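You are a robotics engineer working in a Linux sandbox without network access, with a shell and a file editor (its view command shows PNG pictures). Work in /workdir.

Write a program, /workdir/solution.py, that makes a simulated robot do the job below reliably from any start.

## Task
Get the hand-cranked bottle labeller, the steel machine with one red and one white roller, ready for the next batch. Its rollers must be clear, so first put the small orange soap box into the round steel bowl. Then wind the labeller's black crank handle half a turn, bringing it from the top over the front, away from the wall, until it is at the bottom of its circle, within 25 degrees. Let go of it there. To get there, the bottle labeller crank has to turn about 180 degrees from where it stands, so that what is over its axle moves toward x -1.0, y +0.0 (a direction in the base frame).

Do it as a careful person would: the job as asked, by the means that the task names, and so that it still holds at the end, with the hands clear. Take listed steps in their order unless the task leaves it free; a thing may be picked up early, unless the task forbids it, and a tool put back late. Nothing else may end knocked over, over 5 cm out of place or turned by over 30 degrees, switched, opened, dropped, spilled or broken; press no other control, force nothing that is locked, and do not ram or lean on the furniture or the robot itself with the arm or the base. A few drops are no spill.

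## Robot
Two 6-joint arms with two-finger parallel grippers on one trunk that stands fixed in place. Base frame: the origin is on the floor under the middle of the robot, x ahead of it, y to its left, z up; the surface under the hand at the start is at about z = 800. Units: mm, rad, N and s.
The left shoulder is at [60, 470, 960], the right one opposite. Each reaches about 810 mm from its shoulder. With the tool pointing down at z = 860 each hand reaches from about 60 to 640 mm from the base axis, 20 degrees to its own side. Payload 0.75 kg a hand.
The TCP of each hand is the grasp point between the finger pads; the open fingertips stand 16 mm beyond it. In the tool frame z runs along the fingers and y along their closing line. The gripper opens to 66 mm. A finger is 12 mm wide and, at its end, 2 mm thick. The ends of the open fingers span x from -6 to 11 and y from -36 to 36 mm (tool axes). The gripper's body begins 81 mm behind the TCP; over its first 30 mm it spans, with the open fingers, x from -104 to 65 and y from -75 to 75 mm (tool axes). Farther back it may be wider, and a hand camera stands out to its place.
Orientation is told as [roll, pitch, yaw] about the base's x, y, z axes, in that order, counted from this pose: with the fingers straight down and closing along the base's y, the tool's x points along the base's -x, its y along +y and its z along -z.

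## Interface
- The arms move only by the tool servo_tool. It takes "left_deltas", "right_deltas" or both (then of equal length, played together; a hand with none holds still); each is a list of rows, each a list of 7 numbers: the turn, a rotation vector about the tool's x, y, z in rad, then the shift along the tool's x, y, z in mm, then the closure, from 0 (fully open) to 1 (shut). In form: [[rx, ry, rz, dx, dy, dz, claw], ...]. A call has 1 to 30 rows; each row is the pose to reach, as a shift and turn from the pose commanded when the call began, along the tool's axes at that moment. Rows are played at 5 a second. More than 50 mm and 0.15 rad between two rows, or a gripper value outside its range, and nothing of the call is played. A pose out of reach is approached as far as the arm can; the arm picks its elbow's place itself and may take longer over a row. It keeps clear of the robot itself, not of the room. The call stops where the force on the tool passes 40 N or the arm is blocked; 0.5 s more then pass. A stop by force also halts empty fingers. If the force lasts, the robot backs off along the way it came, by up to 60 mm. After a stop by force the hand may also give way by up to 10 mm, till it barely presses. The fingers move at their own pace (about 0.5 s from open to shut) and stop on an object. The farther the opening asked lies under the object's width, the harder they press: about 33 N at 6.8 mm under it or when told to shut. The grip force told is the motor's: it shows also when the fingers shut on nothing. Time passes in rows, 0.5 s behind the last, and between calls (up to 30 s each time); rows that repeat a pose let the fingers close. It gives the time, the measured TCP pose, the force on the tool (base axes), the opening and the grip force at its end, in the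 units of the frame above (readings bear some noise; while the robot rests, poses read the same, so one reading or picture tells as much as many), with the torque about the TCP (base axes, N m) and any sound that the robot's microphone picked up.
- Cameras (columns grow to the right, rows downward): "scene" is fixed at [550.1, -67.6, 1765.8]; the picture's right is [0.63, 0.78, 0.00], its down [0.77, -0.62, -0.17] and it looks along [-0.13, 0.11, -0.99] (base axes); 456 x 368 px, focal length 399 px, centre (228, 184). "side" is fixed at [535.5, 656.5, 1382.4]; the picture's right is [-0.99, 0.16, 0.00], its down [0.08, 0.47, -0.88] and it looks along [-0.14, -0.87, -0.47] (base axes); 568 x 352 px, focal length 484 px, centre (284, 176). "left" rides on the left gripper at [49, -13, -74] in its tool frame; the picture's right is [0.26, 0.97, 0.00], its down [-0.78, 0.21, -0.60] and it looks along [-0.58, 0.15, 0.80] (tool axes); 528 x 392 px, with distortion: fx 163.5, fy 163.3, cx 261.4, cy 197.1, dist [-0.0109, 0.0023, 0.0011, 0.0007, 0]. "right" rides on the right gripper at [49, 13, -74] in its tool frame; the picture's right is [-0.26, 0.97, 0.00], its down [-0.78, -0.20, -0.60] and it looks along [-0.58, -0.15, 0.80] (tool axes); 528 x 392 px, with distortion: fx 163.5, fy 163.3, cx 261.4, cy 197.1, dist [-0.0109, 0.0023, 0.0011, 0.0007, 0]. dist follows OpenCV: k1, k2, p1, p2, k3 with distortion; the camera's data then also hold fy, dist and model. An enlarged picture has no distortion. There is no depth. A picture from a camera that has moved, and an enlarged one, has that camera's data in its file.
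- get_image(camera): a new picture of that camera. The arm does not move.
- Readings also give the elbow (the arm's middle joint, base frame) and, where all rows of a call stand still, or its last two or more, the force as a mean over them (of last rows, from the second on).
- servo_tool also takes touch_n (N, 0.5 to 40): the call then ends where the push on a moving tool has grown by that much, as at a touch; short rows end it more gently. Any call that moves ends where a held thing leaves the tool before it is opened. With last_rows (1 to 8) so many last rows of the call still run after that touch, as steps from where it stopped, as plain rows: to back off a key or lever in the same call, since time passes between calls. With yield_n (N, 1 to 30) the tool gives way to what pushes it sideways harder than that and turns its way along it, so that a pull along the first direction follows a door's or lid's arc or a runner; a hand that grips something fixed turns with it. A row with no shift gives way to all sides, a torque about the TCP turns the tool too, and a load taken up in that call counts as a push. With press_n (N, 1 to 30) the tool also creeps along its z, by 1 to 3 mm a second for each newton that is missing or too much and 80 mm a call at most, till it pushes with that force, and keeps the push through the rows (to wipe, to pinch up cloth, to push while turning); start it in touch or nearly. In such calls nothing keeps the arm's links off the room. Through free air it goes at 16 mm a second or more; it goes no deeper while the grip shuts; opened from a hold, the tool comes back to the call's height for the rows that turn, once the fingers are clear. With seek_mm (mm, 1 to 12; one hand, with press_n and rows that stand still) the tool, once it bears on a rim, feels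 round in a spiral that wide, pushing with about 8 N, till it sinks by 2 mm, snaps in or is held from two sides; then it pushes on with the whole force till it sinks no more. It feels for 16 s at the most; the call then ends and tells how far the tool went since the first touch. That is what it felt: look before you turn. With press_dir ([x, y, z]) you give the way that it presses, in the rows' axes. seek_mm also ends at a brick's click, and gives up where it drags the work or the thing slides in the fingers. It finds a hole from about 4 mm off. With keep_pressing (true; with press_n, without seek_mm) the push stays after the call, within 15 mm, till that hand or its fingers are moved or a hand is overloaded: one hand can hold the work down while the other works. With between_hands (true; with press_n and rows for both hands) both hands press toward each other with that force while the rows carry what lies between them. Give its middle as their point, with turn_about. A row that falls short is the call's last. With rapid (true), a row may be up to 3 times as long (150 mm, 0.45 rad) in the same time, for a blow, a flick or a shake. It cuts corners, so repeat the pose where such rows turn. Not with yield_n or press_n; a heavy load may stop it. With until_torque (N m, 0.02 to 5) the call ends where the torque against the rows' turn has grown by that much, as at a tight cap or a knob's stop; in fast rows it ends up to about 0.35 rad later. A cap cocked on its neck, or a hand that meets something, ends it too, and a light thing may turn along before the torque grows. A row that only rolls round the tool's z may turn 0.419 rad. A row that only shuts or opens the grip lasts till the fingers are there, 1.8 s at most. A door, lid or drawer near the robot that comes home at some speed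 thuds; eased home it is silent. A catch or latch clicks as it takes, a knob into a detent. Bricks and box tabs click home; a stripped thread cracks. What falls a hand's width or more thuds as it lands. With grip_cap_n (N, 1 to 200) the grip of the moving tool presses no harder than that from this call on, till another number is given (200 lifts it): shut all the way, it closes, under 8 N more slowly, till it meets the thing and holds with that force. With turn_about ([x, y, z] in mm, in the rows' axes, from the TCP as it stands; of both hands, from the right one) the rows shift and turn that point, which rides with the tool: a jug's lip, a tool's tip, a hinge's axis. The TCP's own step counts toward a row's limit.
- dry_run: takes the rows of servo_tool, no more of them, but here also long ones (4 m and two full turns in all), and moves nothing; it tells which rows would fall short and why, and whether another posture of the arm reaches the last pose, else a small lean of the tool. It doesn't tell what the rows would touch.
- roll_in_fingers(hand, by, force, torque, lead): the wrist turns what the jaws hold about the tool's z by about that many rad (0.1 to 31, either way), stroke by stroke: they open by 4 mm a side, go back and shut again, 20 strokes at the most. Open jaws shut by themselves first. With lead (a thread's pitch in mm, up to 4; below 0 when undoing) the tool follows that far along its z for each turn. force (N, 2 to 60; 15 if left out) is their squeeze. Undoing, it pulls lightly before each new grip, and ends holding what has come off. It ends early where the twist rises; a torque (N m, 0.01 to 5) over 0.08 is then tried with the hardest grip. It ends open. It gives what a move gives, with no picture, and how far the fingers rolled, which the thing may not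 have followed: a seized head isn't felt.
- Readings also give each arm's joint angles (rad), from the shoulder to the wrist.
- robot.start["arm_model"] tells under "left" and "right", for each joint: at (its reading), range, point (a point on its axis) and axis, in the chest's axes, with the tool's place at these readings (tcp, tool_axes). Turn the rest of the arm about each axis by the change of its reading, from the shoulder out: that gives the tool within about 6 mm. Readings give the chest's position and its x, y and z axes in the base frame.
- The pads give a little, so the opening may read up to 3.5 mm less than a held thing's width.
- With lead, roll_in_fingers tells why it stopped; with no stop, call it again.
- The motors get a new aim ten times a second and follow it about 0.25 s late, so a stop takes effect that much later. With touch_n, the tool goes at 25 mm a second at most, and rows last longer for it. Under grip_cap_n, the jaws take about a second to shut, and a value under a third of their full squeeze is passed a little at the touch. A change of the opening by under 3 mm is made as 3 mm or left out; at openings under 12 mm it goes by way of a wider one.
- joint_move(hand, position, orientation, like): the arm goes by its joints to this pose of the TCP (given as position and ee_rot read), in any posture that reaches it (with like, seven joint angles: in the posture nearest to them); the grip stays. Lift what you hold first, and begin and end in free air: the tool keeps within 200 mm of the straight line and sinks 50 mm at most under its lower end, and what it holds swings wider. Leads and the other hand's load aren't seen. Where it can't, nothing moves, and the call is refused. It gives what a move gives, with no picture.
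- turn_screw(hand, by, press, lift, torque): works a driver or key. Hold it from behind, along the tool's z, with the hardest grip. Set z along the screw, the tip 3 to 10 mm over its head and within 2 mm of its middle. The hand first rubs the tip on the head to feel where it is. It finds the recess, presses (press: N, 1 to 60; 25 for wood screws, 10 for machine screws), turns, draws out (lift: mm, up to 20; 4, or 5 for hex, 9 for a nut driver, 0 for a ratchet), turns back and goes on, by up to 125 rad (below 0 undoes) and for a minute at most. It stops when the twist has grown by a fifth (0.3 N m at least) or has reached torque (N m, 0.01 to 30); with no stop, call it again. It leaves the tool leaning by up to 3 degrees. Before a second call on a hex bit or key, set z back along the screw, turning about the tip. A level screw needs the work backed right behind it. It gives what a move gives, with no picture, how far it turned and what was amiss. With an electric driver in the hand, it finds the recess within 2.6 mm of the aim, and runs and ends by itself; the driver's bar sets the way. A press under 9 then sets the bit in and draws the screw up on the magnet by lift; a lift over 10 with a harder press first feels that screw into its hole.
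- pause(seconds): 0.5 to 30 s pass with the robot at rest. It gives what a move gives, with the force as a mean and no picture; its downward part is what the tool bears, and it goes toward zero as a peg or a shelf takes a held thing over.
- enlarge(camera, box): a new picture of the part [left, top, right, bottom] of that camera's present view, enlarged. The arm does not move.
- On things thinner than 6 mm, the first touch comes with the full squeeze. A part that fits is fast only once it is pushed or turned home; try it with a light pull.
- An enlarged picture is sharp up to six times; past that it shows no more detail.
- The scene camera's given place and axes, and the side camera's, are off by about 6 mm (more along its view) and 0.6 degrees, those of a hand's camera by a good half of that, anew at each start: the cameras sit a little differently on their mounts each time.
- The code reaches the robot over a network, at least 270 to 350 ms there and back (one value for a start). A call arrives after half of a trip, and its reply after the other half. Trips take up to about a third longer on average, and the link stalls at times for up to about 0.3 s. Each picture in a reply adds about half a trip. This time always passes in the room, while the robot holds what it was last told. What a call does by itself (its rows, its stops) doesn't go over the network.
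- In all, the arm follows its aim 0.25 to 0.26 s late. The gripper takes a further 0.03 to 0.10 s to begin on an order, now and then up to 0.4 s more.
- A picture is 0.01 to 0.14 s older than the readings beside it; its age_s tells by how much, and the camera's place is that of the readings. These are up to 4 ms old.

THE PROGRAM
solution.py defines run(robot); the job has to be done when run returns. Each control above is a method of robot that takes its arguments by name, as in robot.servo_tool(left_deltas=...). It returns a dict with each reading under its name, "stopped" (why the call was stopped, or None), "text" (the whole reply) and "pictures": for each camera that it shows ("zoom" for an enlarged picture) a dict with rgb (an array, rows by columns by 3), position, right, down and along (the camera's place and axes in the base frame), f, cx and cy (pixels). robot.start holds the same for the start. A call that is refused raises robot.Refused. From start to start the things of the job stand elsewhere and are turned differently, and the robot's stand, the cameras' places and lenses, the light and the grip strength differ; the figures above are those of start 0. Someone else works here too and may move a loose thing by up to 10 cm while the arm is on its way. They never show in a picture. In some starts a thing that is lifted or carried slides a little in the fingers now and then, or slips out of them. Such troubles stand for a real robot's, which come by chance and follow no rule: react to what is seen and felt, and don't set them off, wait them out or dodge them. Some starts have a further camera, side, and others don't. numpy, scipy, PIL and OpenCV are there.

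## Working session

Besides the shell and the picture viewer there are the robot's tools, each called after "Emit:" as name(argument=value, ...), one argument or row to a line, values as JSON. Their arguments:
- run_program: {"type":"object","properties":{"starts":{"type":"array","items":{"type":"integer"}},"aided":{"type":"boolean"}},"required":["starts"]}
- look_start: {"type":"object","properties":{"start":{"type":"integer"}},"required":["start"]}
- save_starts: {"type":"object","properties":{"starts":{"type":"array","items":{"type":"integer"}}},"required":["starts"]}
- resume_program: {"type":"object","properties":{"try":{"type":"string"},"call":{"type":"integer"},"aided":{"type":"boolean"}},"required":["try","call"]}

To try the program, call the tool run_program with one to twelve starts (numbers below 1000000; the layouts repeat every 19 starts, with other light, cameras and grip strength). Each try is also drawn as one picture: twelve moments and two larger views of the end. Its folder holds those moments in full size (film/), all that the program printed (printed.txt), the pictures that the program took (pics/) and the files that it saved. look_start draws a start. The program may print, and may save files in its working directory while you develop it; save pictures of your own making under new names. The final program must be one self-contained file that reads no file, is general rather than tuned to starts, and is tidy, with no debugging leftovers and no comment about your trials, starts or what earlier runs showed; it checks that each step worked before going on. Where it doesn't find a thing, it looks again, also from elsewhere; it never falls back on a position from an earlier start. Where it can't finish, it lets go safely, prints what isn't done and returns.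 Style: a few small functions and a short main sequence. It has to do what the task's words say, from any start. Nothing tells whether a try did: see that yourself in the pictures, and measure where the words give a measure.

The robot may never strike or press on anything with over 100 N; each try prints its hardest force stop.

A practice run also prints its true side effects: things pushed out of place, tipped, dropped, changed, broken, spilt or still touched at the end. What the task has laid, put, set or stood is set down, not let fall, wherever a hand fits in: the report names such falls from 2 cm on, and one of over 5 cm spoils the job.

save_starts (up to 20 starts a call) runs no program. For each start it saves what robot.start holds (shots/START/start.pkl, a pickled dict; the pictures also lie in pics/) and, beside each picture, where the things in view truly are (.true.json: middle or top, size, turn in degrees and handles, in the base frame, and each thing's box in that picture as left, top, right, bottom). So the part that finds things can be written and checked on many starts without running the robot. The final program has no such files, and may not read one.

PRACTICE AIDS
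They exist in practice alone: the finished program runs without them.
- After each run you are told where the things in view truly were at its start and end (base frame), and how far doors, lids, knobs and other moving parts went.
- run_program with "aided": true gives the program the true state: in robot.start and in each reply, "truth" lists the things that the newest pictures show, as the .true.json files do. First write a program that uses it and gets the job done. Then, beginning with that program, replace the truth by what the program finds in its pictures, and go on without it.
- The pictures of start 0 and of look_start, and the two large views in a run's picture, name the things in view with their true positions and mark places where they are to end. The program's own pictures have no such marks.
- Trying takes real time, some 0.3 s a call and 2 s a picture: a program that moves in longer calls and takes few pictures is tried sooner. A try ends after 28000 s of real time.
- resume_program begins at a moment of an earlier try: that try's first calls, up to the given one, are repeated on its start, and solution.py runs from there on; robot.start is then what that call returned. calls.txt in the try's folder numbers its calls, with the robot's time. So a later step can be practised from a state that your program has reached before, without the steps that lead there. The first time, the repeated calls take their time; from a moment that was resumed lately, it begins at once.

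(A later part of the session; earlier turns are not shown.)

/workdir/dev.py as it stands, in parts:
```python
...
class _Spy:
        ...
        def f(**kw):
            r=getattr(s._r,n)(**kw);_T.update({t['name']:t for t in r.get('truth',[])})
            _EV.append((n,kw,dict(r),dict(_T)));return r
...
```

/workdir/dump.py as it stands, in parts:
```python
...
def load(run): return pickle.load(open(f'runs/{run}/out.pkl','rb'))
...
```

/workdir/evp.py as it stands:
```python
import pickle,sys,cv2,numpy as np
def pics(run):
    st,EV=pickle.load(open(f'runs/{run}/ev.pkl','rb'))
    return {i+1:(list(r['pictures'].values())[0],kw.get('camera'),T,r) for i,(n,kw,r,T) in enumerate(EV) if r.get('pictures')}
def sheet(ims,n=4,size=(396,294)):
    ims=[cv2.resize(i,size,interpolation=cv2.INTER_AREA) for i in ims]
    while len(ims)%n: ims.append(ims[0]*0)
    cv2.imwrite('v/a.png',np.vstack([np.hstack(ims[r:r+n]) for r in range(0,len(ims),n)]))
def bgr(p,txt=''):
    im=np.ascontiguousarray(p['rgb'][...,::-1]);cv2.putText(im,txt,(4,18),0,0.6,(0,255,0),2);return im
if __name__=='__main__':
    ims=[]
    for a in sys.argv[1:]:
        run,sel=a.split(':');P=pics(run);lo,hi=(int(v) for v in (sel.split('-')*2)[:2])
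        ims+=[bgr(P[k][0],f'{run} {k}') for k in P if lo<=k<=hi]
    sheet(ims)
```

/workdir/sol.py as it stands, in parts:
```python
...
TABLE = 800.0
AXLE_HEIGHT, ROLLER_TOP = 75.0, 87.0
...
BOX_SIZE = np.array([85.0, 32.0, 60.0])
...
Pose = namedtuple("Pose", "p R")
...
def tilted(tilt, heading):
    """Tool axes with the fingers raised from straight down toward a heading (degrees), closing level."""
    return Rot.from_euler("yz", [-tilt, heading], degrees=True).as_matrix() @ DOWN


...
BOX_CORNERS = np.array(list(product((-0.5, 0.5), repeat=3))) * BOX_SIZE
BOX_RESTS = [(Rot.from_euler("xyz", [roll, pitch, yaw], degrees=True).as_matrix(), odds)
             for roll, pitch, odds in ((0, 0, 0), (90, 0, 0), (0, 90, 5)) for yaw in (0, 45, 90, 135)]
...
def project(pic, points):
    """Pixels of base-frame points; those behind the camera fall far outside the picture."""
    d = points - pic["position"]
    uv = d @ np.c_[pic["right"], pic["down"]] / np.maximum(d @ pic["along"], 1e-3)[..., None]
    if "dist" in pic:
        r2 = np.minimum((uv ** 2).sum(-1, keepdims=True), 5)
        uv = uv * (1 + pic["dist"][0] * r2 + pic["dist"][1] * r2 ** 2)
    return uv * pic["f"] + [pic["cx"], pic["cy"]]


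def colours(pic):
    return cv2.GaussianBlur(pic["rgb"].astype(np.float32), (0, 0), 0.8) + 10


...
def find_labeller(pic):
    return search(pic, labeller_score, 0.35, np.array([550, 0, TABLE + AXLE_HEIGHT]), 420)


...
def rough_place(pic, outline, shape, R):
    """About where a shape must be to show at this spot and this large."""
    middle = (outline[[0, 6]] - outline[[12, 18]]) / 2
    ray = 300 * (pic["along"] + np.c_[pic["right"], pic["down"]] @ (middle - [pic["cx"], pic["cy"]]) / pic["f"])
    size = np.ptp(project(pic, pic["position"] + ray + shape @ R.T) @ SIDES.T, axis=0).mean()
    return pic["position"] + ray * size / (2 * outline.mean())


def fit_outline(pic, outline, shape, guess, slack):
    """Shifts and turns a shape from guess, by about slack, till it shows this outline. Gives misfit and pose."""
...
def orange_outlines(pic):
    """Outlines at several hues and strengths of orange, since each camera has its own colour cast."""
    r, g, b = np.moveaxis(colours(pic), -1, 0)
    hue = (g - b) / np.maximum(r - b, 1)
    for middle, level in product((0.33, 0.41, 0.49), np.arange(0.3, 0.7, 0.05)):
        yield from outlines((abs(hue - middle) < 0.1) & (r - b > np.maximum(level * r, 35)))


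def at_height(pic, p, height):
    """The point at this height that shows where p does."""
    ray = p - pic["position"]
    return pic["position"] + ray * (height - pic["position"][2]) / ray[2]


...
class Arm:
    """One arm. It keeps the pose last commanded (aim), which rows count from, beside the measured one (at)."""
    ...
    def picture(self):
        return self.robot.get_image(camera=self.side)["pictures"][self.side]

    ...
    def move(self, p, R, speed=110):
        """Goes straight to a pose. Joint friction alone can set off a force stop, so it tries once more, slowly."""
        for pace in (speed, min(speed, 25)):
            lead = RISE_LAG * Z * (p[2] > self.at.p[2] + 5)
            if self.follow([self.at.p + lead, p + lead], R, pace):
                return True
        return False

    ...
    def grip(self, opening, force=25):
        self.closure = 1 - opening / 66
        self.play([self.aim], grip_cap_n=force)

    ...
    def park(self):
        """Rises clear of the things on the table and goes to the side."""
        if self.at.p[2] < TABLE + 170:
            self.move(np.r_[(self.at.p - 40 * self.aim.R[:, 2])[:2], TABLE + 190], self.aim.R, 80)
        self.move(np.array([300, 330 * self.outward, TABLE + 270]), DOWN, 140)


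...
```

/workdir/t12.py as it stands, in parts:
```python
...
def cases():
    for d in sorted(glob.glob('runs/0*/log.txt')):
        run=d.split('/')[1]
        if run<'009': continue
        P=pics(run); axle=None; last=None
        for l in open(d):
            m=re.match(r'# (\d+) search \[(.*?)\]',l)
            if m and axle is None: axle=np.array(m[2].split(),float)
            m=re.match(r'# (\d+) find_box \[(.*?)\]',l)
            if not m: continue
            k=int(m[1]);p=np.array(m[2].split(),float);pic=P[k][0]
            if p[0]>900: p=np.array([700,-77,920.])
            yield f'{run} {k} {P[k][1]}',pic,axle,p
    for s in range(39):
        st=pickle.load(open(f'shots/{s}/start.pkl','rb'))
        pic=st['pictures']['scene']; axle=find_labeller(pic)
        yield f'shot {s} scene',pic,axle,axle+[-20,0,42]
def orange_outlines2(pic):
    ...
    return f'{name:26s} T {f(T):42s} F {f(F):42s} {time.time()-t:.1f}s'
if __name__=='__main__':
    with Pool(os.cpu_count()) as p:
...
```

Emit:
run_program(
  starts=[0,1,5,8,11,13],
  aided=true,
)

```text
start 0: the program ran to its end; ended at 164 s after 85 calls; force stops 0; side effects: none; picture: runs/012_start0/film.png
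truly, at the start (base frame, mm): picked soap box middle [678.0, -80.0, 917.0], turned 180.0 degrees; steel wash bowl middle [411.0, 0.0, 838.0], turned 119.0 degrees; bottle labeller crank middle [698.0, -51.0, 886.0], turned to 0.0 degrees (shut 0.0, open 360.0); unstamped soap bar middle [399.0, -210.0, 812.0], turned -90.0 degrees; unstamped soap bar middle [399.0, -295.0, 812.0], turned -90.0 degrees; unstamped soap bar middle [399.0, -380.0, 812.0], turned -90.0 degrees
truly, at the end (base frame, mm): picked soap box middle [407.0, 19.0, 839.0], turned -131.0 degrees; steel wash bowl middle [408.0, 10.0, 838.0], turned 121.0 degrees; bottle labeller crank middle [698.0, -51.0, 864.0], turned to 180.2 degrees (shut 0.0, open 360.0); unstamped soap bar middle [399.0, -295.0, 812.0], turned -90.0 degrees; unstamped soap bar middle [399.0, -380.0, 812.0], turned -90.0 degrees; unstamped soap bar middle [399.0, -210.0, 812.0], turned -90.0 degrees; coaster blank middle [399.0, -520.0, 803.0], turned -90.0 degrees; coaster blank middle [399.0, -630.0, 803.0], turned -90.0 degrees; soap stamping press handle middle [731.0, -300.0, 973.0], turned to -0.0 degrees (shut 0.0, open 40.0)
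truly, parts that move: bottle labeller crank turns from 0 (shut) to 360 (open) degrees: 0 at the start, 0 to 180.2 on the way, 180.2 at the end; soap stamping press handle turns from 0 (shut) to 40 (open) degrees: -0 at the start, -0 to -0 on the way, -0 at the end; bottle labeller idle roller turns from 0 (shut) to 360 (open) degrees: 9.6 at the start, 9.6 to 14.7 on the way, 14.7 at the end; coaster heat press handle turns from 0 (shut) to 40 (open) degrees: -0 at the start, -0 to -0 on the way, -0 at the end; room light switch rocker turns from -7 (shut) to 7 (open) degrees: 7 at the start, 7 to 7 on the way, 7 at the end
k 0.8002317966247988 box [452, -123, 830] -153.0 0 crank -0.0
Done: the soap box is in the bowl and the crank handle is at the bottom.

start 1: the program ran to its end; ended at 130 s after 63 calls; force stops 1, the hardest at 40 N; side effects: wash bowl was pushed out of place; picked soap was dropped, not set down; picked soap box was let fall 11 cm into its place; picture: runs/012_start1/film.png
truly, at the start (base frame, mm): picked soap box middle [678.0, -80.0, 917.0], turned 180.0 degrees; steel wash bowl middle [503.0, 7.0, 838.0], turned 124.0 degrees; bottle labeller crank middle [698.0, -51.0, 886.0], turned to 0.0 degrees (shut 0.0, open 360.0); unstamped soap bar middle [436.0, -210.0, 812.0], turned -90.0 degrees; unstamped soap bar middle [436.0, -295.0, 812.0], turned -90.0 degrees; unstamped soap bar middle [436.0, -380.0, 812.0], turned -90.0 degrees; bottle labeller idle roller middle [658.0, -80.0, 875.0], turned to 9.6 degrees (shut 0.0, open 360.0); soap stamping press handle middle [731.0, -300.0, 973.0], turned to -0.0 degrees (shut 0.0, open 40.0)
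truly, at the end (base frame, mm): picked soap box middle [523.0, -210.0, 816.0], turned 180.0 degrees; steel wash bowl middle [485.0, -37.0, 838.0], turned 35.0 degrees; bottle labeller crank middle [698.0, -51.0, 886.0], turned to 0.0 degrees (shut 0.0, open 360.0); unstamped soap bar middle [436.0, -295.0, 812.0], turned -90.0 degrees; unstamped soap bar middle [436.0, -380.0, 812.0], turned -90.0 degrees; unstamped soap bar middle [436.0, -210.0, 812.0], turned -90.0 degrees; coaster blank middle [436.0, -520.0, 803.0], turned -90.0 degrees; coaster blank middle [436.0, -630.0, 803.0], turned -90.0 degrees; soap stamping press handle middle [731.0, -300.0, 973.0], turned to -0.0 degrees (shut 0.0, open 40.0)
truly, parts that move: bottle labeller crank turns from 0 (shut) to 360 (open) degrees: 0 at the start, 0 to 0 on the way, 0 at the end; bottle labeller idle roller turns from 0 (shut) to 360 (open) degrees: 9.6 at the start, 9.6 to 113.5 on the way, 113.5 at the end; soap stamping press handle turns from 0 (shut) to 40 (open) degrees: -0 at the start, -0 to -0 on the way, -0 at the end; coaster heat press handle turns from 0 (shut) to 40 (open) degrees: -0 at the start, -0 to -0 on the way, -0 at the end; room light switch rocker turns from -7 (shut) to 7 (open) degrees: 7 at the start, 7 to 7 on the way, 7 at the end
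k 0.3779754884634859 box [540, -106, 830] 169.0 0 crank 0.0
Not done: put the soap box into the bowl; wind the crank to the bottom. Reason: the soap box was not found.

start 5: the program ran to its end; ended at 58 s after 34 calls; force stops 0; side effects: picked soap was dropped, not set down; picked soap box was let fall 16 cm into its place; picture: runs/012_start5/film.png
truly, at the start (base frame, mm): picked soap box middle [628.0, -30.0, 917.0], turned -180.0 degrees; steel wash bowl middle [419.0, 26.0, 838.0], turned -179.0 degrees; bottle labeller crank middle [648.0, -1.0, 886.0], turned to 0.0 degrees (shut 0.0, open 360.0); unstamped soap bar middle [256.0, -160.0, 812.0], turned -90.0 degrees; unstamped soap bar middle [256.0, -245.0, 812.0], turned -90.0 degrees; unstamped soap bar middle [256.0, -330.0, 812.0], turned -90.0 degrees; bottle labeller idle roller middle [608.0, -30.0, 875.0], turned to 9.6 degrees (shut 0.0, open 360.0); soap stamping press handle middle [681.0, -250.0, 973.0], turned to -0.0 degrees (shut 0.0, open 40.0)
truly, at the end (base frame, mm): picked soap box middle [515.0, -118.0, 821.0], turned -152.0 degrees; steel wash bowl middle [419.0, 26.0, 838.0], turned -179.0 degrees; bottle labeller crank middle [648.0, -1.0, 886.0], turned to -0.0 degrees (shut 0.0, open 360.0); unstamped soap bar middle [256.0, -330.0, 812.0], turned -90.0 degrees; unstamped soap bar middle [256.0, -245.0, 812.0], turned -90.0 degrees; coaster blank middle [256.0, -470.0, 803.0], turned -90.0 degrees; unstamped soap bar middle [256.0, -160.0, 812.0], turned -90.0 degrees; coaster blank middle [256.0, -580.0, 803.0], turned -90.0 degrees; soap stamping press handle middle [681.0, -250.0, 973.0], turned to -0.0 degrees (shut 0.0, open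 40.0); coaster heat press handle middle [692.0, -460.0, 959.0], turned to -0.0 degrees (shut 0.0, open 40.0)
truly, parts that move: bottle labeller crank turns from 0 (shut) to 360 (open) degrees: 0 at the start, 0 to 0 on the way, -0 at the end; bottle labeller idle roller turns from 0 (shut) to 360 (open) degrees: 9.6 at the start, 9.6 to 17.1 on the way, 17.1 at the end; soap stamping press handle turns from 0 (shut) to 40 (open) degrees: -0 at the start, -0 to -0 on the way, -0 at the end; coaster heat press handle turns from 0 (shut) to 40 (open) degrees: -0 at the start, -0 to -0 on the way, -0 at the end; room light switch rocker turns from -7 (shut) to 7 (open) degrees: 7 at the start, 7 to 7 on the way, 7 at the end
k 0.6382023971929702 box [515, -118, 821] -152.0 87 crank -0.0
Not done: put the soap box into the bowl; wind the crank to the bottom. Reason: the soap box lies out of reach.

start 8: the program ran to its end; ended at 162 s after 84 calls; force stops 0; side effects: none; picture: runs/012_start8/film.png
truly, at the start (base frame, mm): picked soap box middle [678.0, -80.0, 917.0], turned 180.0 degrees; steel wash bowl middle [405.0, 17.0, 838.0], turned 176.0 degrees; bottle labeller crank middle [698.0, -51.0, 886.0], turned to 0.0 degrees (shut 0.0, open 360.0); unstamped soap bar middle [426.0, -210.0, 812.0], turned -90.0 degrees; unstamped soap bar middle [426.0, -295.0, 812.0], turned -90.0 degrees; unstamped soap bar middle [426.0, -380.0, 812.0], turned -90.0 degrees; bottle labeller idle roller middle [658.0, -80.0, 875.0], turned to 9.6 degrees (shut 0.0, open 360.0)
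truly, at the end (base frame, mm): picked soap box middle [418.0, 12.0, 839.0], turned -127.0 degrees; steel wash bowl middle [405.0, 17.0, 838.0], turned 176.0 degrees; bottle labeller crank middle [698.0, -51.0, 864.0], turned to 181.9 degrees (shut 0.0, open 360.0); unstamped soap bar middle [426.0, -295.0, 812.0], turned -90.0 degrees; unstamped soap bar middle [426.0, -380.0, 812.0], turned -90.0 degrees; unstamped soap bar middle [426.0, -210.0, 812.0], turned -90.0 degrees; coaster blank middle [426.0, -520.0, 803.0], turned -90.0 degrees; coaster blank middle [426.0, -630.0, 803.0], turned -90.0 degrees; soap stamping press handle middle [731.0, -300.0, 973.0], turned to -0.0 degrees (shut 0.0, open 40.0)
truly, parts that move: bottle labeller crank turns from 0 (shut) to 360 (open) degrees: 0 at the start, 0 to 181.9 on the way, 181.9 at the end; bottle labeller idle roller turns from 0 (shut) to 360 (open) degrees: 9.6 at the start, 9.6 to 17.2 on the way, 17.2 at the end; soap stamping press handle turns from 0 (shut) to 40 (open) degrees: -0 at the start, -0 to -0 on the way, -0 at the end; coaster heat press handle turns from 0 (shut) to 40 (open) degrees: -0 at the start, -0 to -0 on the way, -0 at the end; room light switch rocker turns from -7 (shut) to 7 (open) degrees: 7 at the start, 7 to 7 on the way, 7 at the end
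k 0.7812848818835831 box [450, -114, 830] -122.0 0 crank -0.0
Done: the soap box is in the bowl and the crank handle is at the bottom.

start 11: the program ran to its end; ended at 165 s after 87 calls; force stops 0; side effects: none; picture: runs/012_start11/film.png
truly, at the start (base frame, mm): picked soap box middle [628.0, 70.0, 917.0], turned 180.0 degrees; steel wash bowl middle [460.0, -43.0, 838.0], turned 173.0 degrees; bottle labeller crank middle [648.0, 99.0, 886.0], turned to 0.0 degrees (shut 0.0, open 360.0); unstamped soap bar middle [310.0, -132.0, 812.0], turned -90.0 degrees; unstamped soap bar middle [310.0, -217.0, 812.0], turned -90.0 degrees; unstamped soap bar middle [310.0, -302.0, 812.0], turned -90.0 degrees; bottle labeller idle roller middle [608.0, 70.0, 875.0], turned to 9.6 degrees (shut 0.0, open 360.0); soap stamping press handle middle [681.0, -150.0, 973.0], turned to -0.0 degrees (shut 0.0, open 40.0)
truly, at the end (base frame, mm): picked soap box middle [446.0, -55.0, 839.0], turned -61.0 degrees; steel wash bowl middle [460.0, -43.0, 838.0], turned 173.0 degrees; bottle labeller crank middle [650.0, 99.0, 864.0], turned to 188.4 degrees (shut 0.0, open 360.0); unstamped soap bar middle [310.0, -302.0, 812.0], turned -90.0 degrees; unstamped soap bar middle [310.0, -217.0, 812.0], turned -90.0 degrees; coaster blank middle [310.0, -442.0, 803.0], turned -90.0 degrees; unstamped soap bar middle [310.0, -132.0, 812.0], turned -90.0 degrees; coaster blank middle [310.0, -552.0, 803.0], turned -90.0 degrees; coaster heat press handle middle [692.0, -360.0, 959.0], turned to -0.0 degrees (shut 0.0, open 40.0); plain gift card case middle [310.0, -670.0, 811.0], turned -90.0 degrees; coaster heat press power switch middle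 [626.0, -475.0, 828.0], turned to -7.0 degrees (shut -7.0, open 7.0); soap stamping press handle middle [681.0, -150.0, 973.0], turned to -0.0 degrees (shut 0.0, open 40.0)
truly, parts that move: bottle labeller crank turns from 0 (shut) to 360 (open) degrees: 0 at the start, -0.1 to 188.4 on the way, 188.4 at the end; bottle labeller idle roller turns from 0 (shut) to 360 (open) degrees: 9.6 at the start, 9.6 to 9.9 on the way, 9.9 at the end; soap stamping press handle turns from 0 (shut) to 40 (open) degrees: -0 at the start, -0 to -0 on the way, -0 at the end; coaster heat press handle turns from 0 (shut) to 40 (open) degrees: -0 at the start, -0 to -0 on the way, -0 at the end; coaster heat press power switch turns from -7 (shut) to 7 (open) degrees: -7 at the start, -7 to -7 on the way, -7 at the end; room light switch rocker turns from -7 (shut) to 7 (open) degrees: 7 at the start, 7 to 7 on the way, 7 at the end
k 0.5785664573128293 box [446, 126, 830] -75.0 0 crank -0.0
Done: the soap box is in the bowl and the crank handle is at the bottom.

start 13: the program ran to its end; ended at 167 s after 90 calls; force stops 0; side effects: none; picture: runs/012_start13/film.png
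truly, at the start (base frame, mm): picked soap box middle [678.0, -80.0, 917.0], turned 180.0 degrees; steel wash bowl middle [483.0, -35.0, 838.0], turned 118.0 degrees; bottle labeller crank middle [698.0, -51.0, 886.0], turned to 0.0 degrees (shut 0.0, open 360.0); unstamped soap bar middle [310.0, -210.0, 812.0], turned -90.0 degrees; unstamped soap bar middle [310.0, -295.0, 812.0], turned -90.0 degrees; unstamped soap bar middle [310.0, -380.0, 812.0], turned -90.0 degrees; bottle labeller idle roller middle [658.0, -80.0, 875.0], turned to 9.6 degrees (shut 0.0, open 360.0); coaster blank middle [310.0, -520.0, 803.0], turned -90.0 degrees; soap stamping press handle middle [731.0, -300.0, 973.0], turned to -0.0 degrees (shut 0.0, open 40.0)
truly, at the end (base frame, mm): picked soap box middle [491.0, -28.0, 851.0], turned -138.0 degrees; steel wash bowl middle [483.0, -35.0, 838.0], turned 118.0 degrees; bottle labeller crank middle [698.0, -51.0, 886.0], turned to -0.0 degrees (shut 0.0, open 360.0); unstamped soap bar middle [310.0, -295.0, 812.0], turned -90.0 degrees; unstamped soap bar middle [310.0, -380.0, 812.0], turned -90.0 degrees; unstamped soap bar middle [310.0, -210.0, 812.0], turned -90.0 degrees; coaster blank middle [310.0, -520.0, 803.0], turned -90.0 degrees; coaster blank middle [310.0, -630.0, 803.0], turned -90.0 degrees; soap stamping press handle middle [731.0, -300.0, 973.0], turned to -0.0 degrees (shut 0.0, open 40.0)
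truly, parts that move: bottle labeller crank turns from 0 (shut) to 360 (open) degrees: 0 at the start, 0 to 0 on the way, -0 at the end; bottle labeller idle roller turns from 0 (shut) to 360 (open) degrees: 9.6 at the start, 9.6 to 9.8 on the way, 9.7 at the end; soap stamping press handle turns from 0 (shut) to 40 (open) degrees: -0 at the start, -0 to -0 on the way, -0 at the end; coaster heat press handle turns from 0 (shut) to 40 (open) degrees: -0 at the start, -0 to -0 on the way, -0 at the end; room light switch rocker turns from -7 (shut) to 7 (open) degrees: 7 at the start, 7 to 7 on the way, 7 at the end
k 0.899869594308089 box [440, -226, 842] 141.0 90 crank -0.0
Not done: put the soap box into the bowl; wind the crank to the bottom. Reason: the soap box could not be brought into the bowl.
```

```bash
cd /workdir; sed -n '22,70p' runs/012_start1/log.txt | cut -c1-130; echo; sed -n '24,60p' runs/012_start5/log.txt| cut -c1-130; echo; grep '#' runs/012_start13/log.txt | tail -n +7| cut -c1-110; python evp.py 012_start1:21-45 012_start5:23-34 012_start13:44-60
```

```text
23 l 42.7 [ 300.  330. 1070.] lag [ 0. -0.  0.] F [ 5. -4.  5.] w 66 c 0.0 
24 r 43.7 [ 302. -329. 1069.] lag [-2. -1.  1.] F [12.  6.  7.] w 44 c 0.0 
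# 25 search [504.   6. 875.] box [540, -106, 830] 169.0 0 crank 0.0
# 26 find_box [ 542. -115.  834.] box [540, -106, 830] 169.0 0 crank 0.0
27 r 48.4 [ 302. -329. 1068.] lag [-2. -1.  2.] F [11.  8.  5.] w 66 c 0.0 
28 r 52.4 [ 519. -108.  947.] lag [ 0.  1. -4.] F [-23. -22.  -7.] w 66 c 0.0 
# 29 find_box [ 541. -100.  835.] box [540, -106, 830] 169.0 0 crank 0.0
30 r 57.1 [526. -97. 914.] lag [-1.  0. -5.] F [7. 6. 6.] w 66 c 0.0 
# 31 find_box [ 539. -101.  836.] box [540, -106, 830] 169.0 0 crank 0.0
32 r 61.8 [527. -94. 898.] lag [-0. -4. -7.] F [5. 5. 6.] w 66 c 0.0 
33 r 63.1 [525. -98. 880.] lag [ 2. -4.  4.] F [14. 15.  4.] w 66 c 0.0 
34 r 64.5 [ 528. -100.  893.] lag [ 1. -2.  3.] F [-21. -17.  -4.] w 66 c 0.0 
35 r 66.8 [534. -96. 865.] lag [ 0. -4. -8.] F [4. 5. 6.] w 66 c 0.0 
36 r 68.2 [532. -98. 851.] lag [ 2. -5. -1.] F [10. 10.  4.] w 66 c 0.0 
37 r 69.5 [ 532. -102.  850.] lag [ 4. -3.  5.] F [-14. -10.  -2.] w 66 c 0.0 
38 r 75.3 [528. -97. 853.] lag [ 8. -7.  3.] F [1. 4. 4.] w 42 c 0.0 
39 r 79.1 [ 517. -111.  962.] lag [-1. -4. 30.] F [24. 22. -0.] w 35 c 0.0 
# 39 pick_box  box [523, -119, 937] 171.0 8 crank 0.0
40 r 80.3 [ 515. -111.  967.] lag [-14.   4. 100.] F [-24. -20.  -7.] w 36 c 0.0 stopped in row 2 (right hand): the force on the t
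41 r 85.3 [ 504. -104. 1048.] lag [-3. -3. 19.] F [16. 13.  4.] w 0 c 0.0 
# 41 set_in_bowl None box [523, -210, 816] 180.0 90 crank 0.0
42 r 88.6 [ 302. -328. 1089.] lag [-2. -2.  3.] F [11.  8.  6.] w 0 c 0.0 
43 l 89.6 [ 299.  331. 1069.] lag [ 1. -1.  1.] F [ 2. -2.  1.] w 66 c 0.0 
44 r 90.7 [ 300. -329. 1068.] lag [ 0. -1.  2.] F [12.  8.  8.] w 0 c 0.0 
# 45 search [489. -39. 875.] box [523, -210, 816] 180.0 90 crank 0.0
# 46 find_box None box [523, -210, 816] 180.0 90 crank 0.0
47 l 94.7 [ 299.  331. 1069.] lag [ 1. -1.  1.] F [ 1. -1.  1.] w 66 c 0.0 
48 r 95.7 [ 299. -329. 1067.] lag [ 1. -1.  3.] F [8. 5. 4.] w 0 c 0.0 
# 49 find_box None box [523, -210, 816] 180.0 90 crank 0.0
50 l 101.2 [ 498.  144. 1047.] lag [ 2. -4.  3.] F [-13.  12.  -5.] w 66 c 0.0 
52 l 104.7 [ 305.  329. 1089.] lag [-5.  1.  3.] F [11. -7.  5.] w 66 c 0.0 
# 52 find_box None box [523, -210, 816] 180.0 90 crank 0.0
53 l 108.1 [ 399.  142. 1050.] lag [ 1. -2.  0.] F [-12.  14.  -8.] w 66 c 0.0 
55 l 111.2 [ 303.  329. 1091.] lag [-3.  1.  1.] F [10. -7.  6.] w 66 c 0.0 
# 55 find_box None box [523, -210, 816] 180.0 90 crank 0.0
56 r 115.9 [ 497. -144. 1048.] lag [3. 4. 2.] F [-13. -12.  -5.] w 0 c 0.0 
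58 r 119.4 [ 304. -326. 1087.] lag [-4. -4.  5.] F [11.  8.  6.] w 0 c 0.0 
# 58 find_box None box [523, -210, 816] 180.0 90 crank 0.0
59 r 123.2 [ 398. -145. 1051.] lag [ 2.  5. -1.] F [-12. -13.  -6.] w 0 c 0.0 
61 r 126.4 [ 302. -326. 1087.] lag [-2. -4.  5.] F [12.  8.  6.] w 0 c 0.0 
# 61 find_box None box [523, -210, 816] 180.0 90 crank 0.0
62 l 129.2 [ 301.  330. 1071.] lag [-1. -0. -1.] F [ 9. -6.  7.] w 66 c 0.0 
63 r 130.3 [ 299. -328. 1066.] lag [ 1. -2.  4.] F [11.  8.  6.] w 0 c 0.0 

# 25 search [420.  14. 875.] box [515, -118, 821] -152.0 87 crank -0.0
# 26 find_box None box [515, -118, 821] -152.0 87 crank -0.0
27 l 45.6 [ 300.  330. 1068.] lag [ 0. -0.  2.] F [ 6. -3.  2.] w 66 c -0.0 
28 r 46.6 [ 300. -331. 1067.] lag [-0.  1.  3.] F [10.  6.  5.] w 45 c -0.0 
# 29 find_box None box [515, -118, 821] -152.0 87 crank -0.0
30 l 51.1 [ 497.  143. 1051.] lag [ 3. -3. -1.] F [-12.  11.  -5.] w 66 c -0.0 
32 l 54.8 [ 303.  328. 1088.] lag [-3.  2.  4.] F [11. -8.  4.] w 66 c -0.0 
# 32 find_box [772.  89. 852.] box [515, -118, 821] -152.0 87 crank -0.0
33 l 56.4 [ 302.  329. 1068.] lag [-2.  1.  2.] F [11. -8.  6.] w 66 c -0.0 
34 r 57.5 [ 300. -332. 1068.] lag [-0.  2.  2.] F [5. 2. 1.] w 45 c -0.0 

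# 25 search [484. -33. 875.] box [440, -226, 842] 141.0 90 crank -0.0
# 26 find_box [ 444. -221.  846.] box [440, -226, 842] 141.0 90 crank -0.0
# 29 find_box [ 439. -220.  855.] box [440, -226, 842] 141.0 90 crank -0.0
# 31 find_box [ 444. -217.  842.] box [440, -226, 842] 141.0 90 crank -0.0
# 33 find_box [ 441. -220.  847.] box [440, -226, 842] 141.0 90 crank -0.0
# 40 pick_box  box [431, -235, 842] -87.0 90 crank -0.0
# 41 set_in_bowl None box [431, -235, 842] -87.0 90 crank -0.0
# 45 search [484. -33. 875.] box [431, -235, 842] -87.0 90 crank -0.0
# 46 find_box [ 433. -230.  846.] box [431, -235, 842] -87.0 90 crank -0.0
# 49 find_box [ 434. -227.  845.] box [431, -235, 842] -87.0 90 crank -0.0
# 51 find_box [ 432. -228.  846.] box [431, -235, 842] -87.0 90 crank -0.0
# 57 pick_box  box [418, -244, 946] -152.0 88 crank -0.0
# 59 search [484. -28. 899.] box [504, -130, 1032] 43.0 101 crank -0.0
# 61 search [482. -24. 886.] box [472, -53, 978] 40.0 100 crank -0.0
# 66 let_go None box [491, -28, 851] -138.0 90 crank -0.0
# 66 set_in_bowl None box [491, -28, 851] -138.0 90 crank -0.0
# 70 search [484. -33. 875.] box [491, -28, 851] -138.0 90 crank -0.0
# 71 find_box [553. 149. 834.] box [491, -28, 851] -138.0 90 crank -0.0
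# 74 find_box None box [491, -28, 851] -138.0 90 crank -0.0
# 76 find_box None box [491, -28, 851] -138.0 90 crank -0.0
# 78 find_box None box [491, -28, 851] -138.0 90 crank -0.0
# 80 find_box None box [491, -28, 851] -138.0 90 crank -0.0
# 82 find_box None box [491, -28, 851] -138.0 90 crank -0.0
# 84 find_box None box [491, -28, 851] -138.0 90 crank -0.0
# 84 pick_box None box [491, -28, 851] -138.0 90 crank -0.0
# 87 search [484. -33. 875.] box [491, -28, 851] -138.0 90 crank -0.0
# 88 find_box [554. 150. 834.] box [491, -28, 851] -138.0 90 crank -0.0
```

View /workdir/v/a.png

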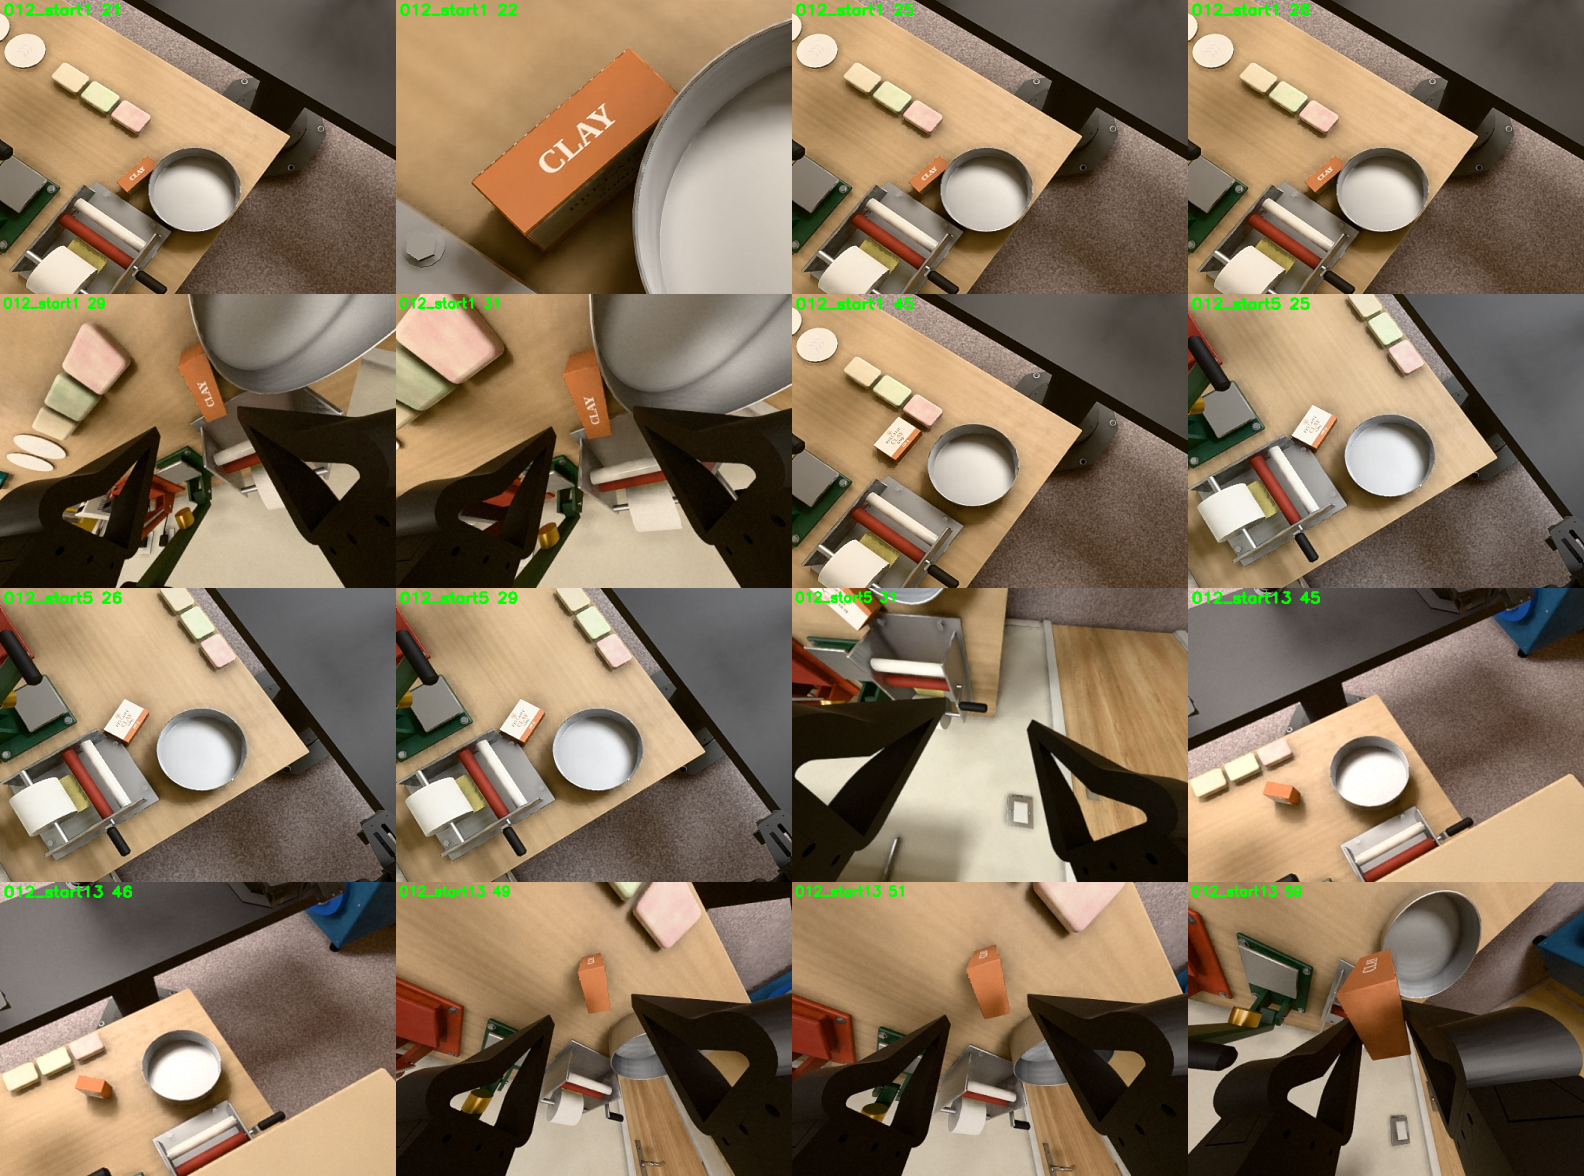

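```bash
cd /workdir; cat > exp_flat.py <<'E'

def _run(robot):
    arms = [Arm(robot, "left"), Arm(robot, "right")]; arm=arms[1]
    arm.grip(66)
    pic=robot.get_image(camera='scene')['pictures']['scene']
    p=np.array([523,-210,816.]);u,v=project(pic,p)
    for h in (45,76,114): robot.enlarge(camera='scene',box=[int(u-h),int(v-h*.8),int(u+h),int(v+h*.8)])
    for tilt,head in ((12,0),(30,0)):
        R=tilted(tilt,head)
        for back in (120,90,55):
            arm.move(p+7*Z-back*R[:,2],R);arm.picture()
    arm.park()
E
cat sol.py dev.py exp_flat.py > solution.py
```

```text
(no output)
```

Emit:
resume_program(
  try="012_start1",
  call=44,
  aided=true,
)

```text
start 1: the program ran to its end; ended at 113 s after 19 calls; force stops 1, the hardest at 40 N; side effects: wash bowl was pushed out of place; picked soap was dropped, not set down; picked soap box was let fall 11 cm into its place; picture: runs/013_start1/film.png
truly, at the start (base frame, mm): picked soap box middle [678.0, -80.0, 917.0], turned 180.0 degrees; steel wash bowl middle [503.0, 7.0, 838.0], turned 124.0 degrees; bottle labeller crank middle [698.0, -51.0, 886.0], turned to 0.0 degrees (shut 0.0, open 360.0); unstamped soap bar middle [436.0, -210.0, 812.0], turned -90.0 degrees; unstamped soap bar middle [436.0, -295.0, 812.0], turned -90.0 degrees; unstamped soap bar middle [436.0, -380.0, 812.0], turned -90.0 degrees; bottle labeller idle roller middle [658.0, -80.0, 875.0], turned to 9.6 degrees (shut 0.0, open 360.0); soap stamping press handle middle [731.0, -300.0, 973.0], turned to -0.0 degrees (shut 0.0, open 40.0)
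truly, at the end (base frame, mm): picked soap box middle [523.0, -210.0, 816.0], turned 180.0 degrees; steel wash bowl middle [485.0, -37.0, 838.0], turned 35.0 degrees; bottle labeller crank middle [698.0, -51.0, 886.0], turned to 0.0 degrees (shut 0.0, open 360.0); unstamped soap bar middle [436.0, -295.0, 812.0], turned -90.0 degrees; unstamped soap bar middle [436.0, -380.0, 812.0], turned -90.0 degrees; unstamped soap bar middle [436.0, -210.0, 812.0], turned -90.0 degrees; coaster blank middle [436.0, -520.0, 803.0], turned -90.0 degrees; coaster blank middle [436.0, -630.0, 803.0], turned -90.0 degrees; soap stamping press handle middle [731.0, -300.0, 973.0], turned to -0.0 degrees (shut 0.0, open 40.0)
truly, parts that move: bottle labeller crank turns from 0 (shut) to 360 (open) degrees: 0 at the start, 0 to 0 on the way, 0 at the end; bottle labeller idle roller turns from 0 (shut) to 360 (open) degrees: 9.6 at the start, 9.6 to 113.5 on the way, 113.5 at the end; soap stamping press handle turns from 0 (shut) to 40 (open) degrees: -0 at the start, -0 to -0 on the way, -0 at the end; coaster heat press handle turns from 0 (shut) to 40 (open) degrees: -0 at the start, -0 to -0 on the way, -0 at the end; coaster heat press power switch turns from -7 (shut) to 7 (open) degrees: -7 at the start, -7 to -7 on the way, -7 at the end
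```

```bash
cd /workdir; python - <<'E'
from evp import *
P=pics('013_start1')
sheet([bgr(P[k][0],str(k)) for k in P],n=4)
print([(k,P[k][0]['rgb'].shape,round(P[k][0]['f'])) for k in P])
E
```

```text
[(2, (368, 456, 3), 506), (3, (368, 456, 3), 2561), (4, (368, 456, 3), 1517), (5, (368, 456, 3), 1011), (7, (392, 528, 3), 164), (9, (392, 528, 3), 164), (11, (392, 528, 3), 164), (13, (392, 528, 3), 164), (15, (392, 528, 3), 164), (17, (392, 528, 3), 164)]
```

View /workdir/v/a.png

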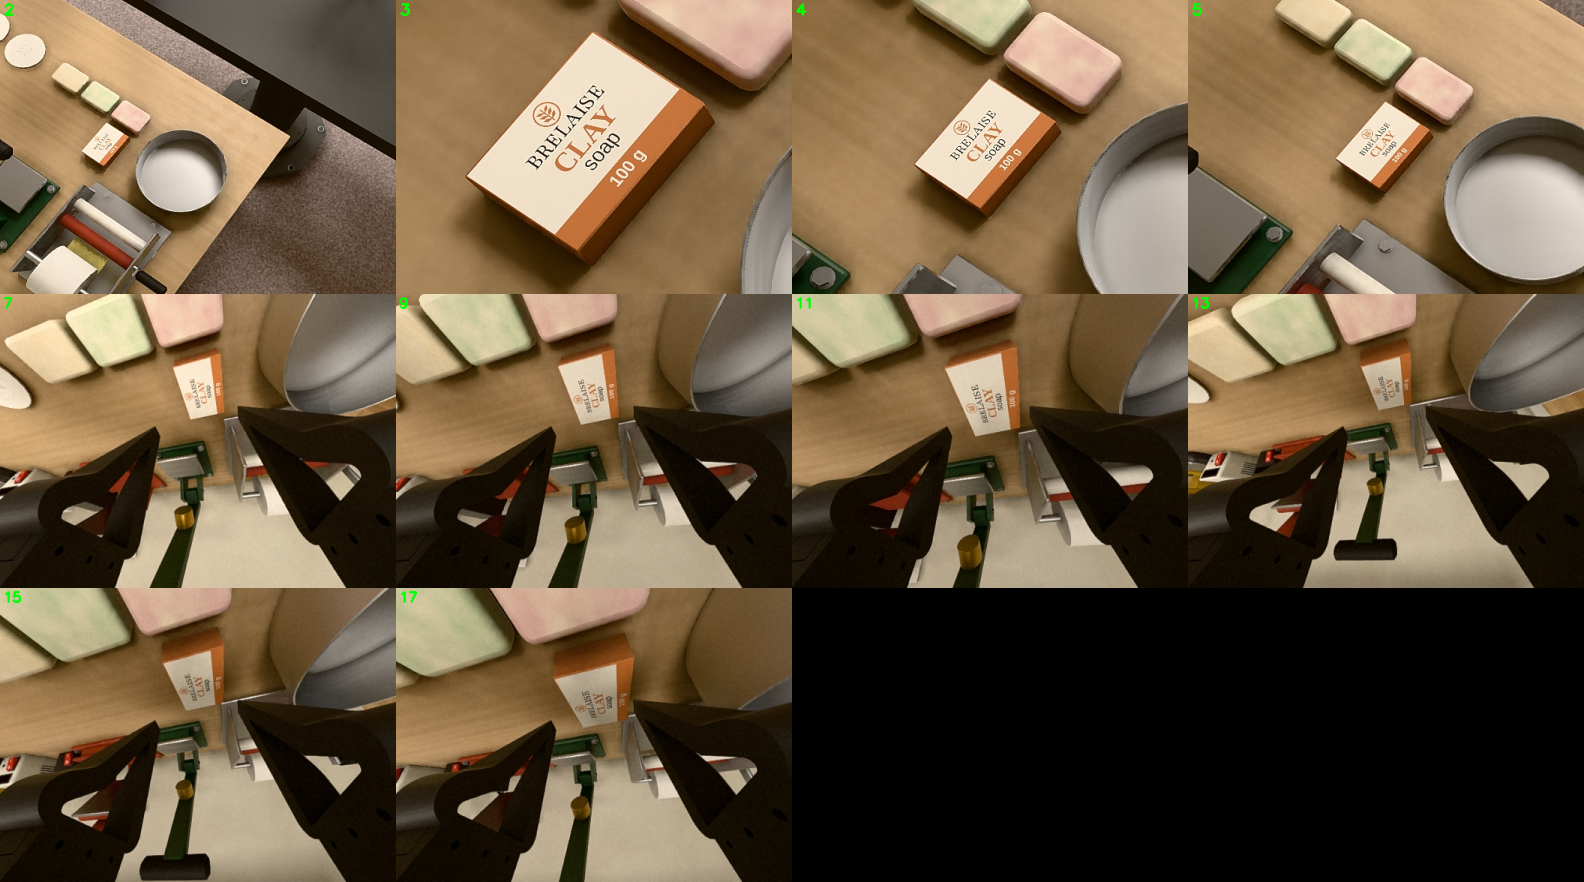

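```bash
cd /workdir; cat > t13.py <<'E'
import sys,glob,pickle,os,re,time,json; from sol import *; from evp import pics,sheet
from multiprocessing import Pool
np.set_printoptions(precision=0,suppress=True,linewidth=170)
def cases():
    for run in [f'012_start{s}' for s in (0,1,5,8,11,13)]:
        P=pics(run);k=[k for k in P if P[k][1]=='scene' and P[k][0]['f']<900][-1]
        T=P[k][2];yield run,P[k][0],np.array(T['bottle labeller crank']['centre'])*[1,1,0]+[0,-29,875],np.array(T['picked soap box']['centre'])
    for s in range(39):
        st=pickle.load(open(f'shots/{s}/start.pkl','rb'))
        pic=st['pictures']['scene']; axle=find_labeller(pic)
        yield f'shot {s}',pic,axle,axle+[-20,0,42]
def one(c):
    name,pic,axle,ref=c; F=[]
    r,g,b=np.moveaxis(np.log(colours(pic)),-1,0)
    for outline,(R,odds) in product(orange_outlines(pic),BOX_RESTS):
        p = rough_place(pic, outline, BOX_CORNERS, R)
        on_rollers = abs(p[0] - axle[0]) < 80 and abs(p[1] - axle[1]) < 100
        height = TABLE + (ROLLER_TOP if on_rollers else 4) + abs(R[2]) @ BOX_SIZE / 2
        above=pic['position'][2]-height
        if abs(p[2] - height) < 30 + 0.2 * above and norm(p[:2] - axle[:2]) < 450:
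            cost, pose = fit_outline(pic, outline, BOX_CORNERS, Pose(at_height(pic,p,height), R), (80, 80, 15, 0.07, 0.07, 1))
            p=at_height(pic,pose.p,height)
            if cost+odds<16 and norm((p-ref)[:2])>50: F.append((cost+odds,p,outline))
    if not F: return None
    cost,p,o=min(F,key=lambda f:f[0]); u,v=project(pic,p).astype(int)
    im=np.pad(pic['rgb'][...,::-1],((60,60),(60,60),(0,0)))[v:v+120,u:u+120].copy()
    cv2.rectangle(im,(int(-o[12]-u+60),int(-o[18]-v+60)),(int(o[0]-u+60),int(o[6]-v+60)),(0,255,0))
    im=cv2.resize(im,(240,240));cv2.putText(im,f'{name} {cost:.1f}',(3,15),0,.5,(255,0,0),2)
    return im,name,round(cost,1),p,len(F)
if __name__=='__main__':
    with Pool(2) as p: res=[r for r in p.imap(one,cases()) if r]
    for r in res: print(r[1:])
    sheet([r[0] for r in res],n=6,size=(240,240))
E
python t13.py
```

```text
('012_start0', np.float64(12.9), array([668.,  48., 846.]), 2)
('012_start8', np.float64(15.5), array([ 545., -392.,  834.]), 1)
('012_start11', np.float64(15.2), array([843.,  84., 820.]), 2)
('012_start13', np.float64(8.8), array([554., 150., 834.]), 4)
('shot 9', np.float64(7.2), array([768.,  68., 820.]), 11)
('shot 12', np.float64(11.9), array([ 641., -369.,  834.]), 19)
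('shot 17', np.float64(9.5), array([ 725., -422.,  834.]), 4)
('shot 24', np.float64(10.3), array([704.,  66., 917.]), 8)
('shot 31', np.float64(6.6), array([682., -36., 834.]), 2)
```

View /workdir/v/a.png

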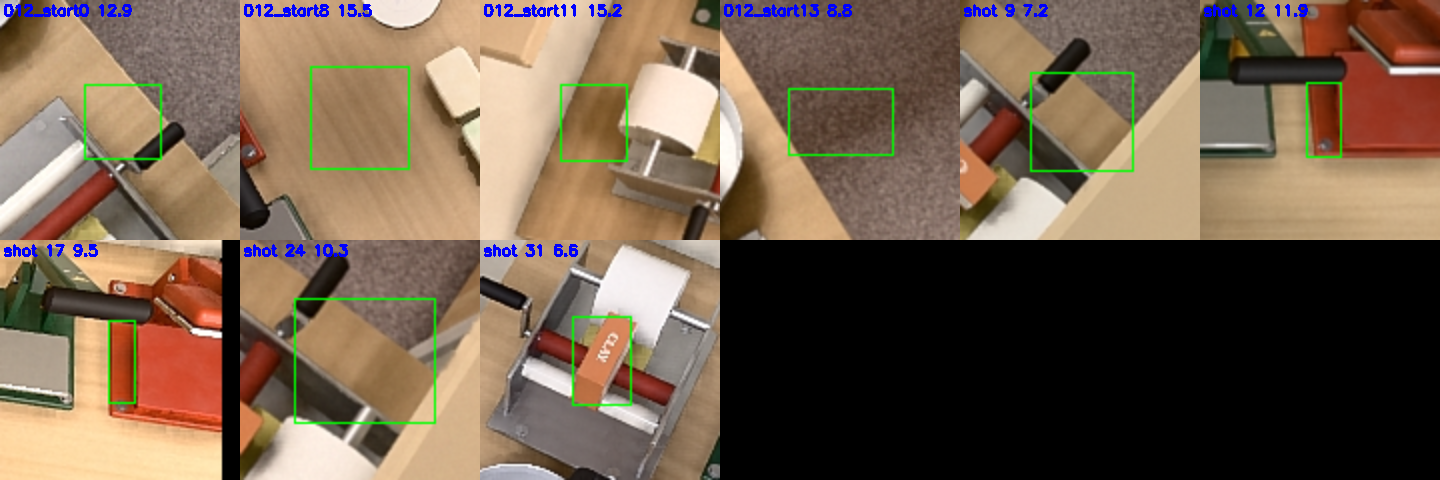

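```bash
cd /workdir; cat > t14.py <<'E'
from t12 import *
np.set_printoptions(precision=2,suppress=True,linewidth=170)
rows={'scene':[],'hand':[]}
for name,pic,axle,ref in cases():
    r,g,b=np.moveaxis(np.log(colours(pic)),-1,0); red=r-g; yel=g-b
    scene='scene' in name
    if scene:
        u,v=project(pic,ref+30*Z).astype(int); w=22
    else:
        u,v=project(pic,ref-25*X).astype(int); w=10
    R,G,B=np.exp(r),np.exp(g),np.exp(b);hue=(G-B)/np.maximum(R-B,1)
    m=np.zeros_like(red,bool);m[v-w:v+w,u-w:u+w]=1;m&=(hue>.25)&(hue<.56)&(R-B>50)
    if scene: m&=red>np.percentile(red[m],50)-.12
    wood=(hue>.42)&(hue<.8)&(R-B>30)&(G>90)
    rows['scene' if scene else 'hand'].append([*np.percentile(red[m],[15,50]),np.median(yel[m]),np.median(red),np.median(yel),*np.percentile(red[wood],[50,95])])
for k,v in rows.items():
    v=np.array(v);print(k,len(v),'box red p15 p50, box yel, med red, med yel, wood p50 p95')
    print(np.percentile(v,[0,5,50,95,100],axis=0))
    print('box15-med',np.percentile(v[:,0]-v[:,3],[0,5,50,95,100]),'wood95-med',np.percentile(v[:,6]-v[:,3],[0,5,50,95,100]))
E
python t14.py
```

```text
Traceback (most recent call last):
  File "/workdir/t14.py", line 13, in <module>
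    if scene: m&=red>np.percentile(red[m],50)-.12
                     ~~~~~~~~~~~~~^^^^^^^^^^^
IndexError: index -1 is out of bounds for axis 0 with size 0
```

```bash
cd /workdir; sed -i "s/if run<'009': continue/if not '009'<=run<'011': continue/" t12.py; python t14.py
```

```text
scene 70 box red p15 p50, box yel, med red, med yel, wood p50 p95
[[0.24 0.32 0.21 0.04 0.   0.06 0.1 ]
 [0.29 0.34 0.28 0.1  0.05 0.14 0.17]
 [0.37 0.44 0.37 0.15 0.12 0.18 0.23]
 [0.43 0.49 0.46 0.21 0.23 0.23 0.29]
 [0.45 0.51 0.53 0.23 0.28 0.24 0.3 ]]
box15-med [0.08 0.16 0.22 0.26 0.27] wood95-med [0.04 0.05 0.07 0.14 0.16]
hand 35 box red p15 p50, box yel, med red, med yel, wood p50 p95
[[0.41 0.42 0.57 0.01 0.11 0.06 0.19]
 [0.49 0.5  0.62 0.08 0.14 0.07 0.21]
 [0.53 0.54 0.75 0.17 0.26 0.14 0.26]
 [0.59 0.6  0.99 0.23 0.37 0.19 0.51]
 [0.59 0.6  1.03 0.27 0.38 0.19 0.53]]
box15-med [0.29 0.32 0.37 0.41 0.44] wood95-med [0.02 0.02 0.07 0.4  0.41]
```

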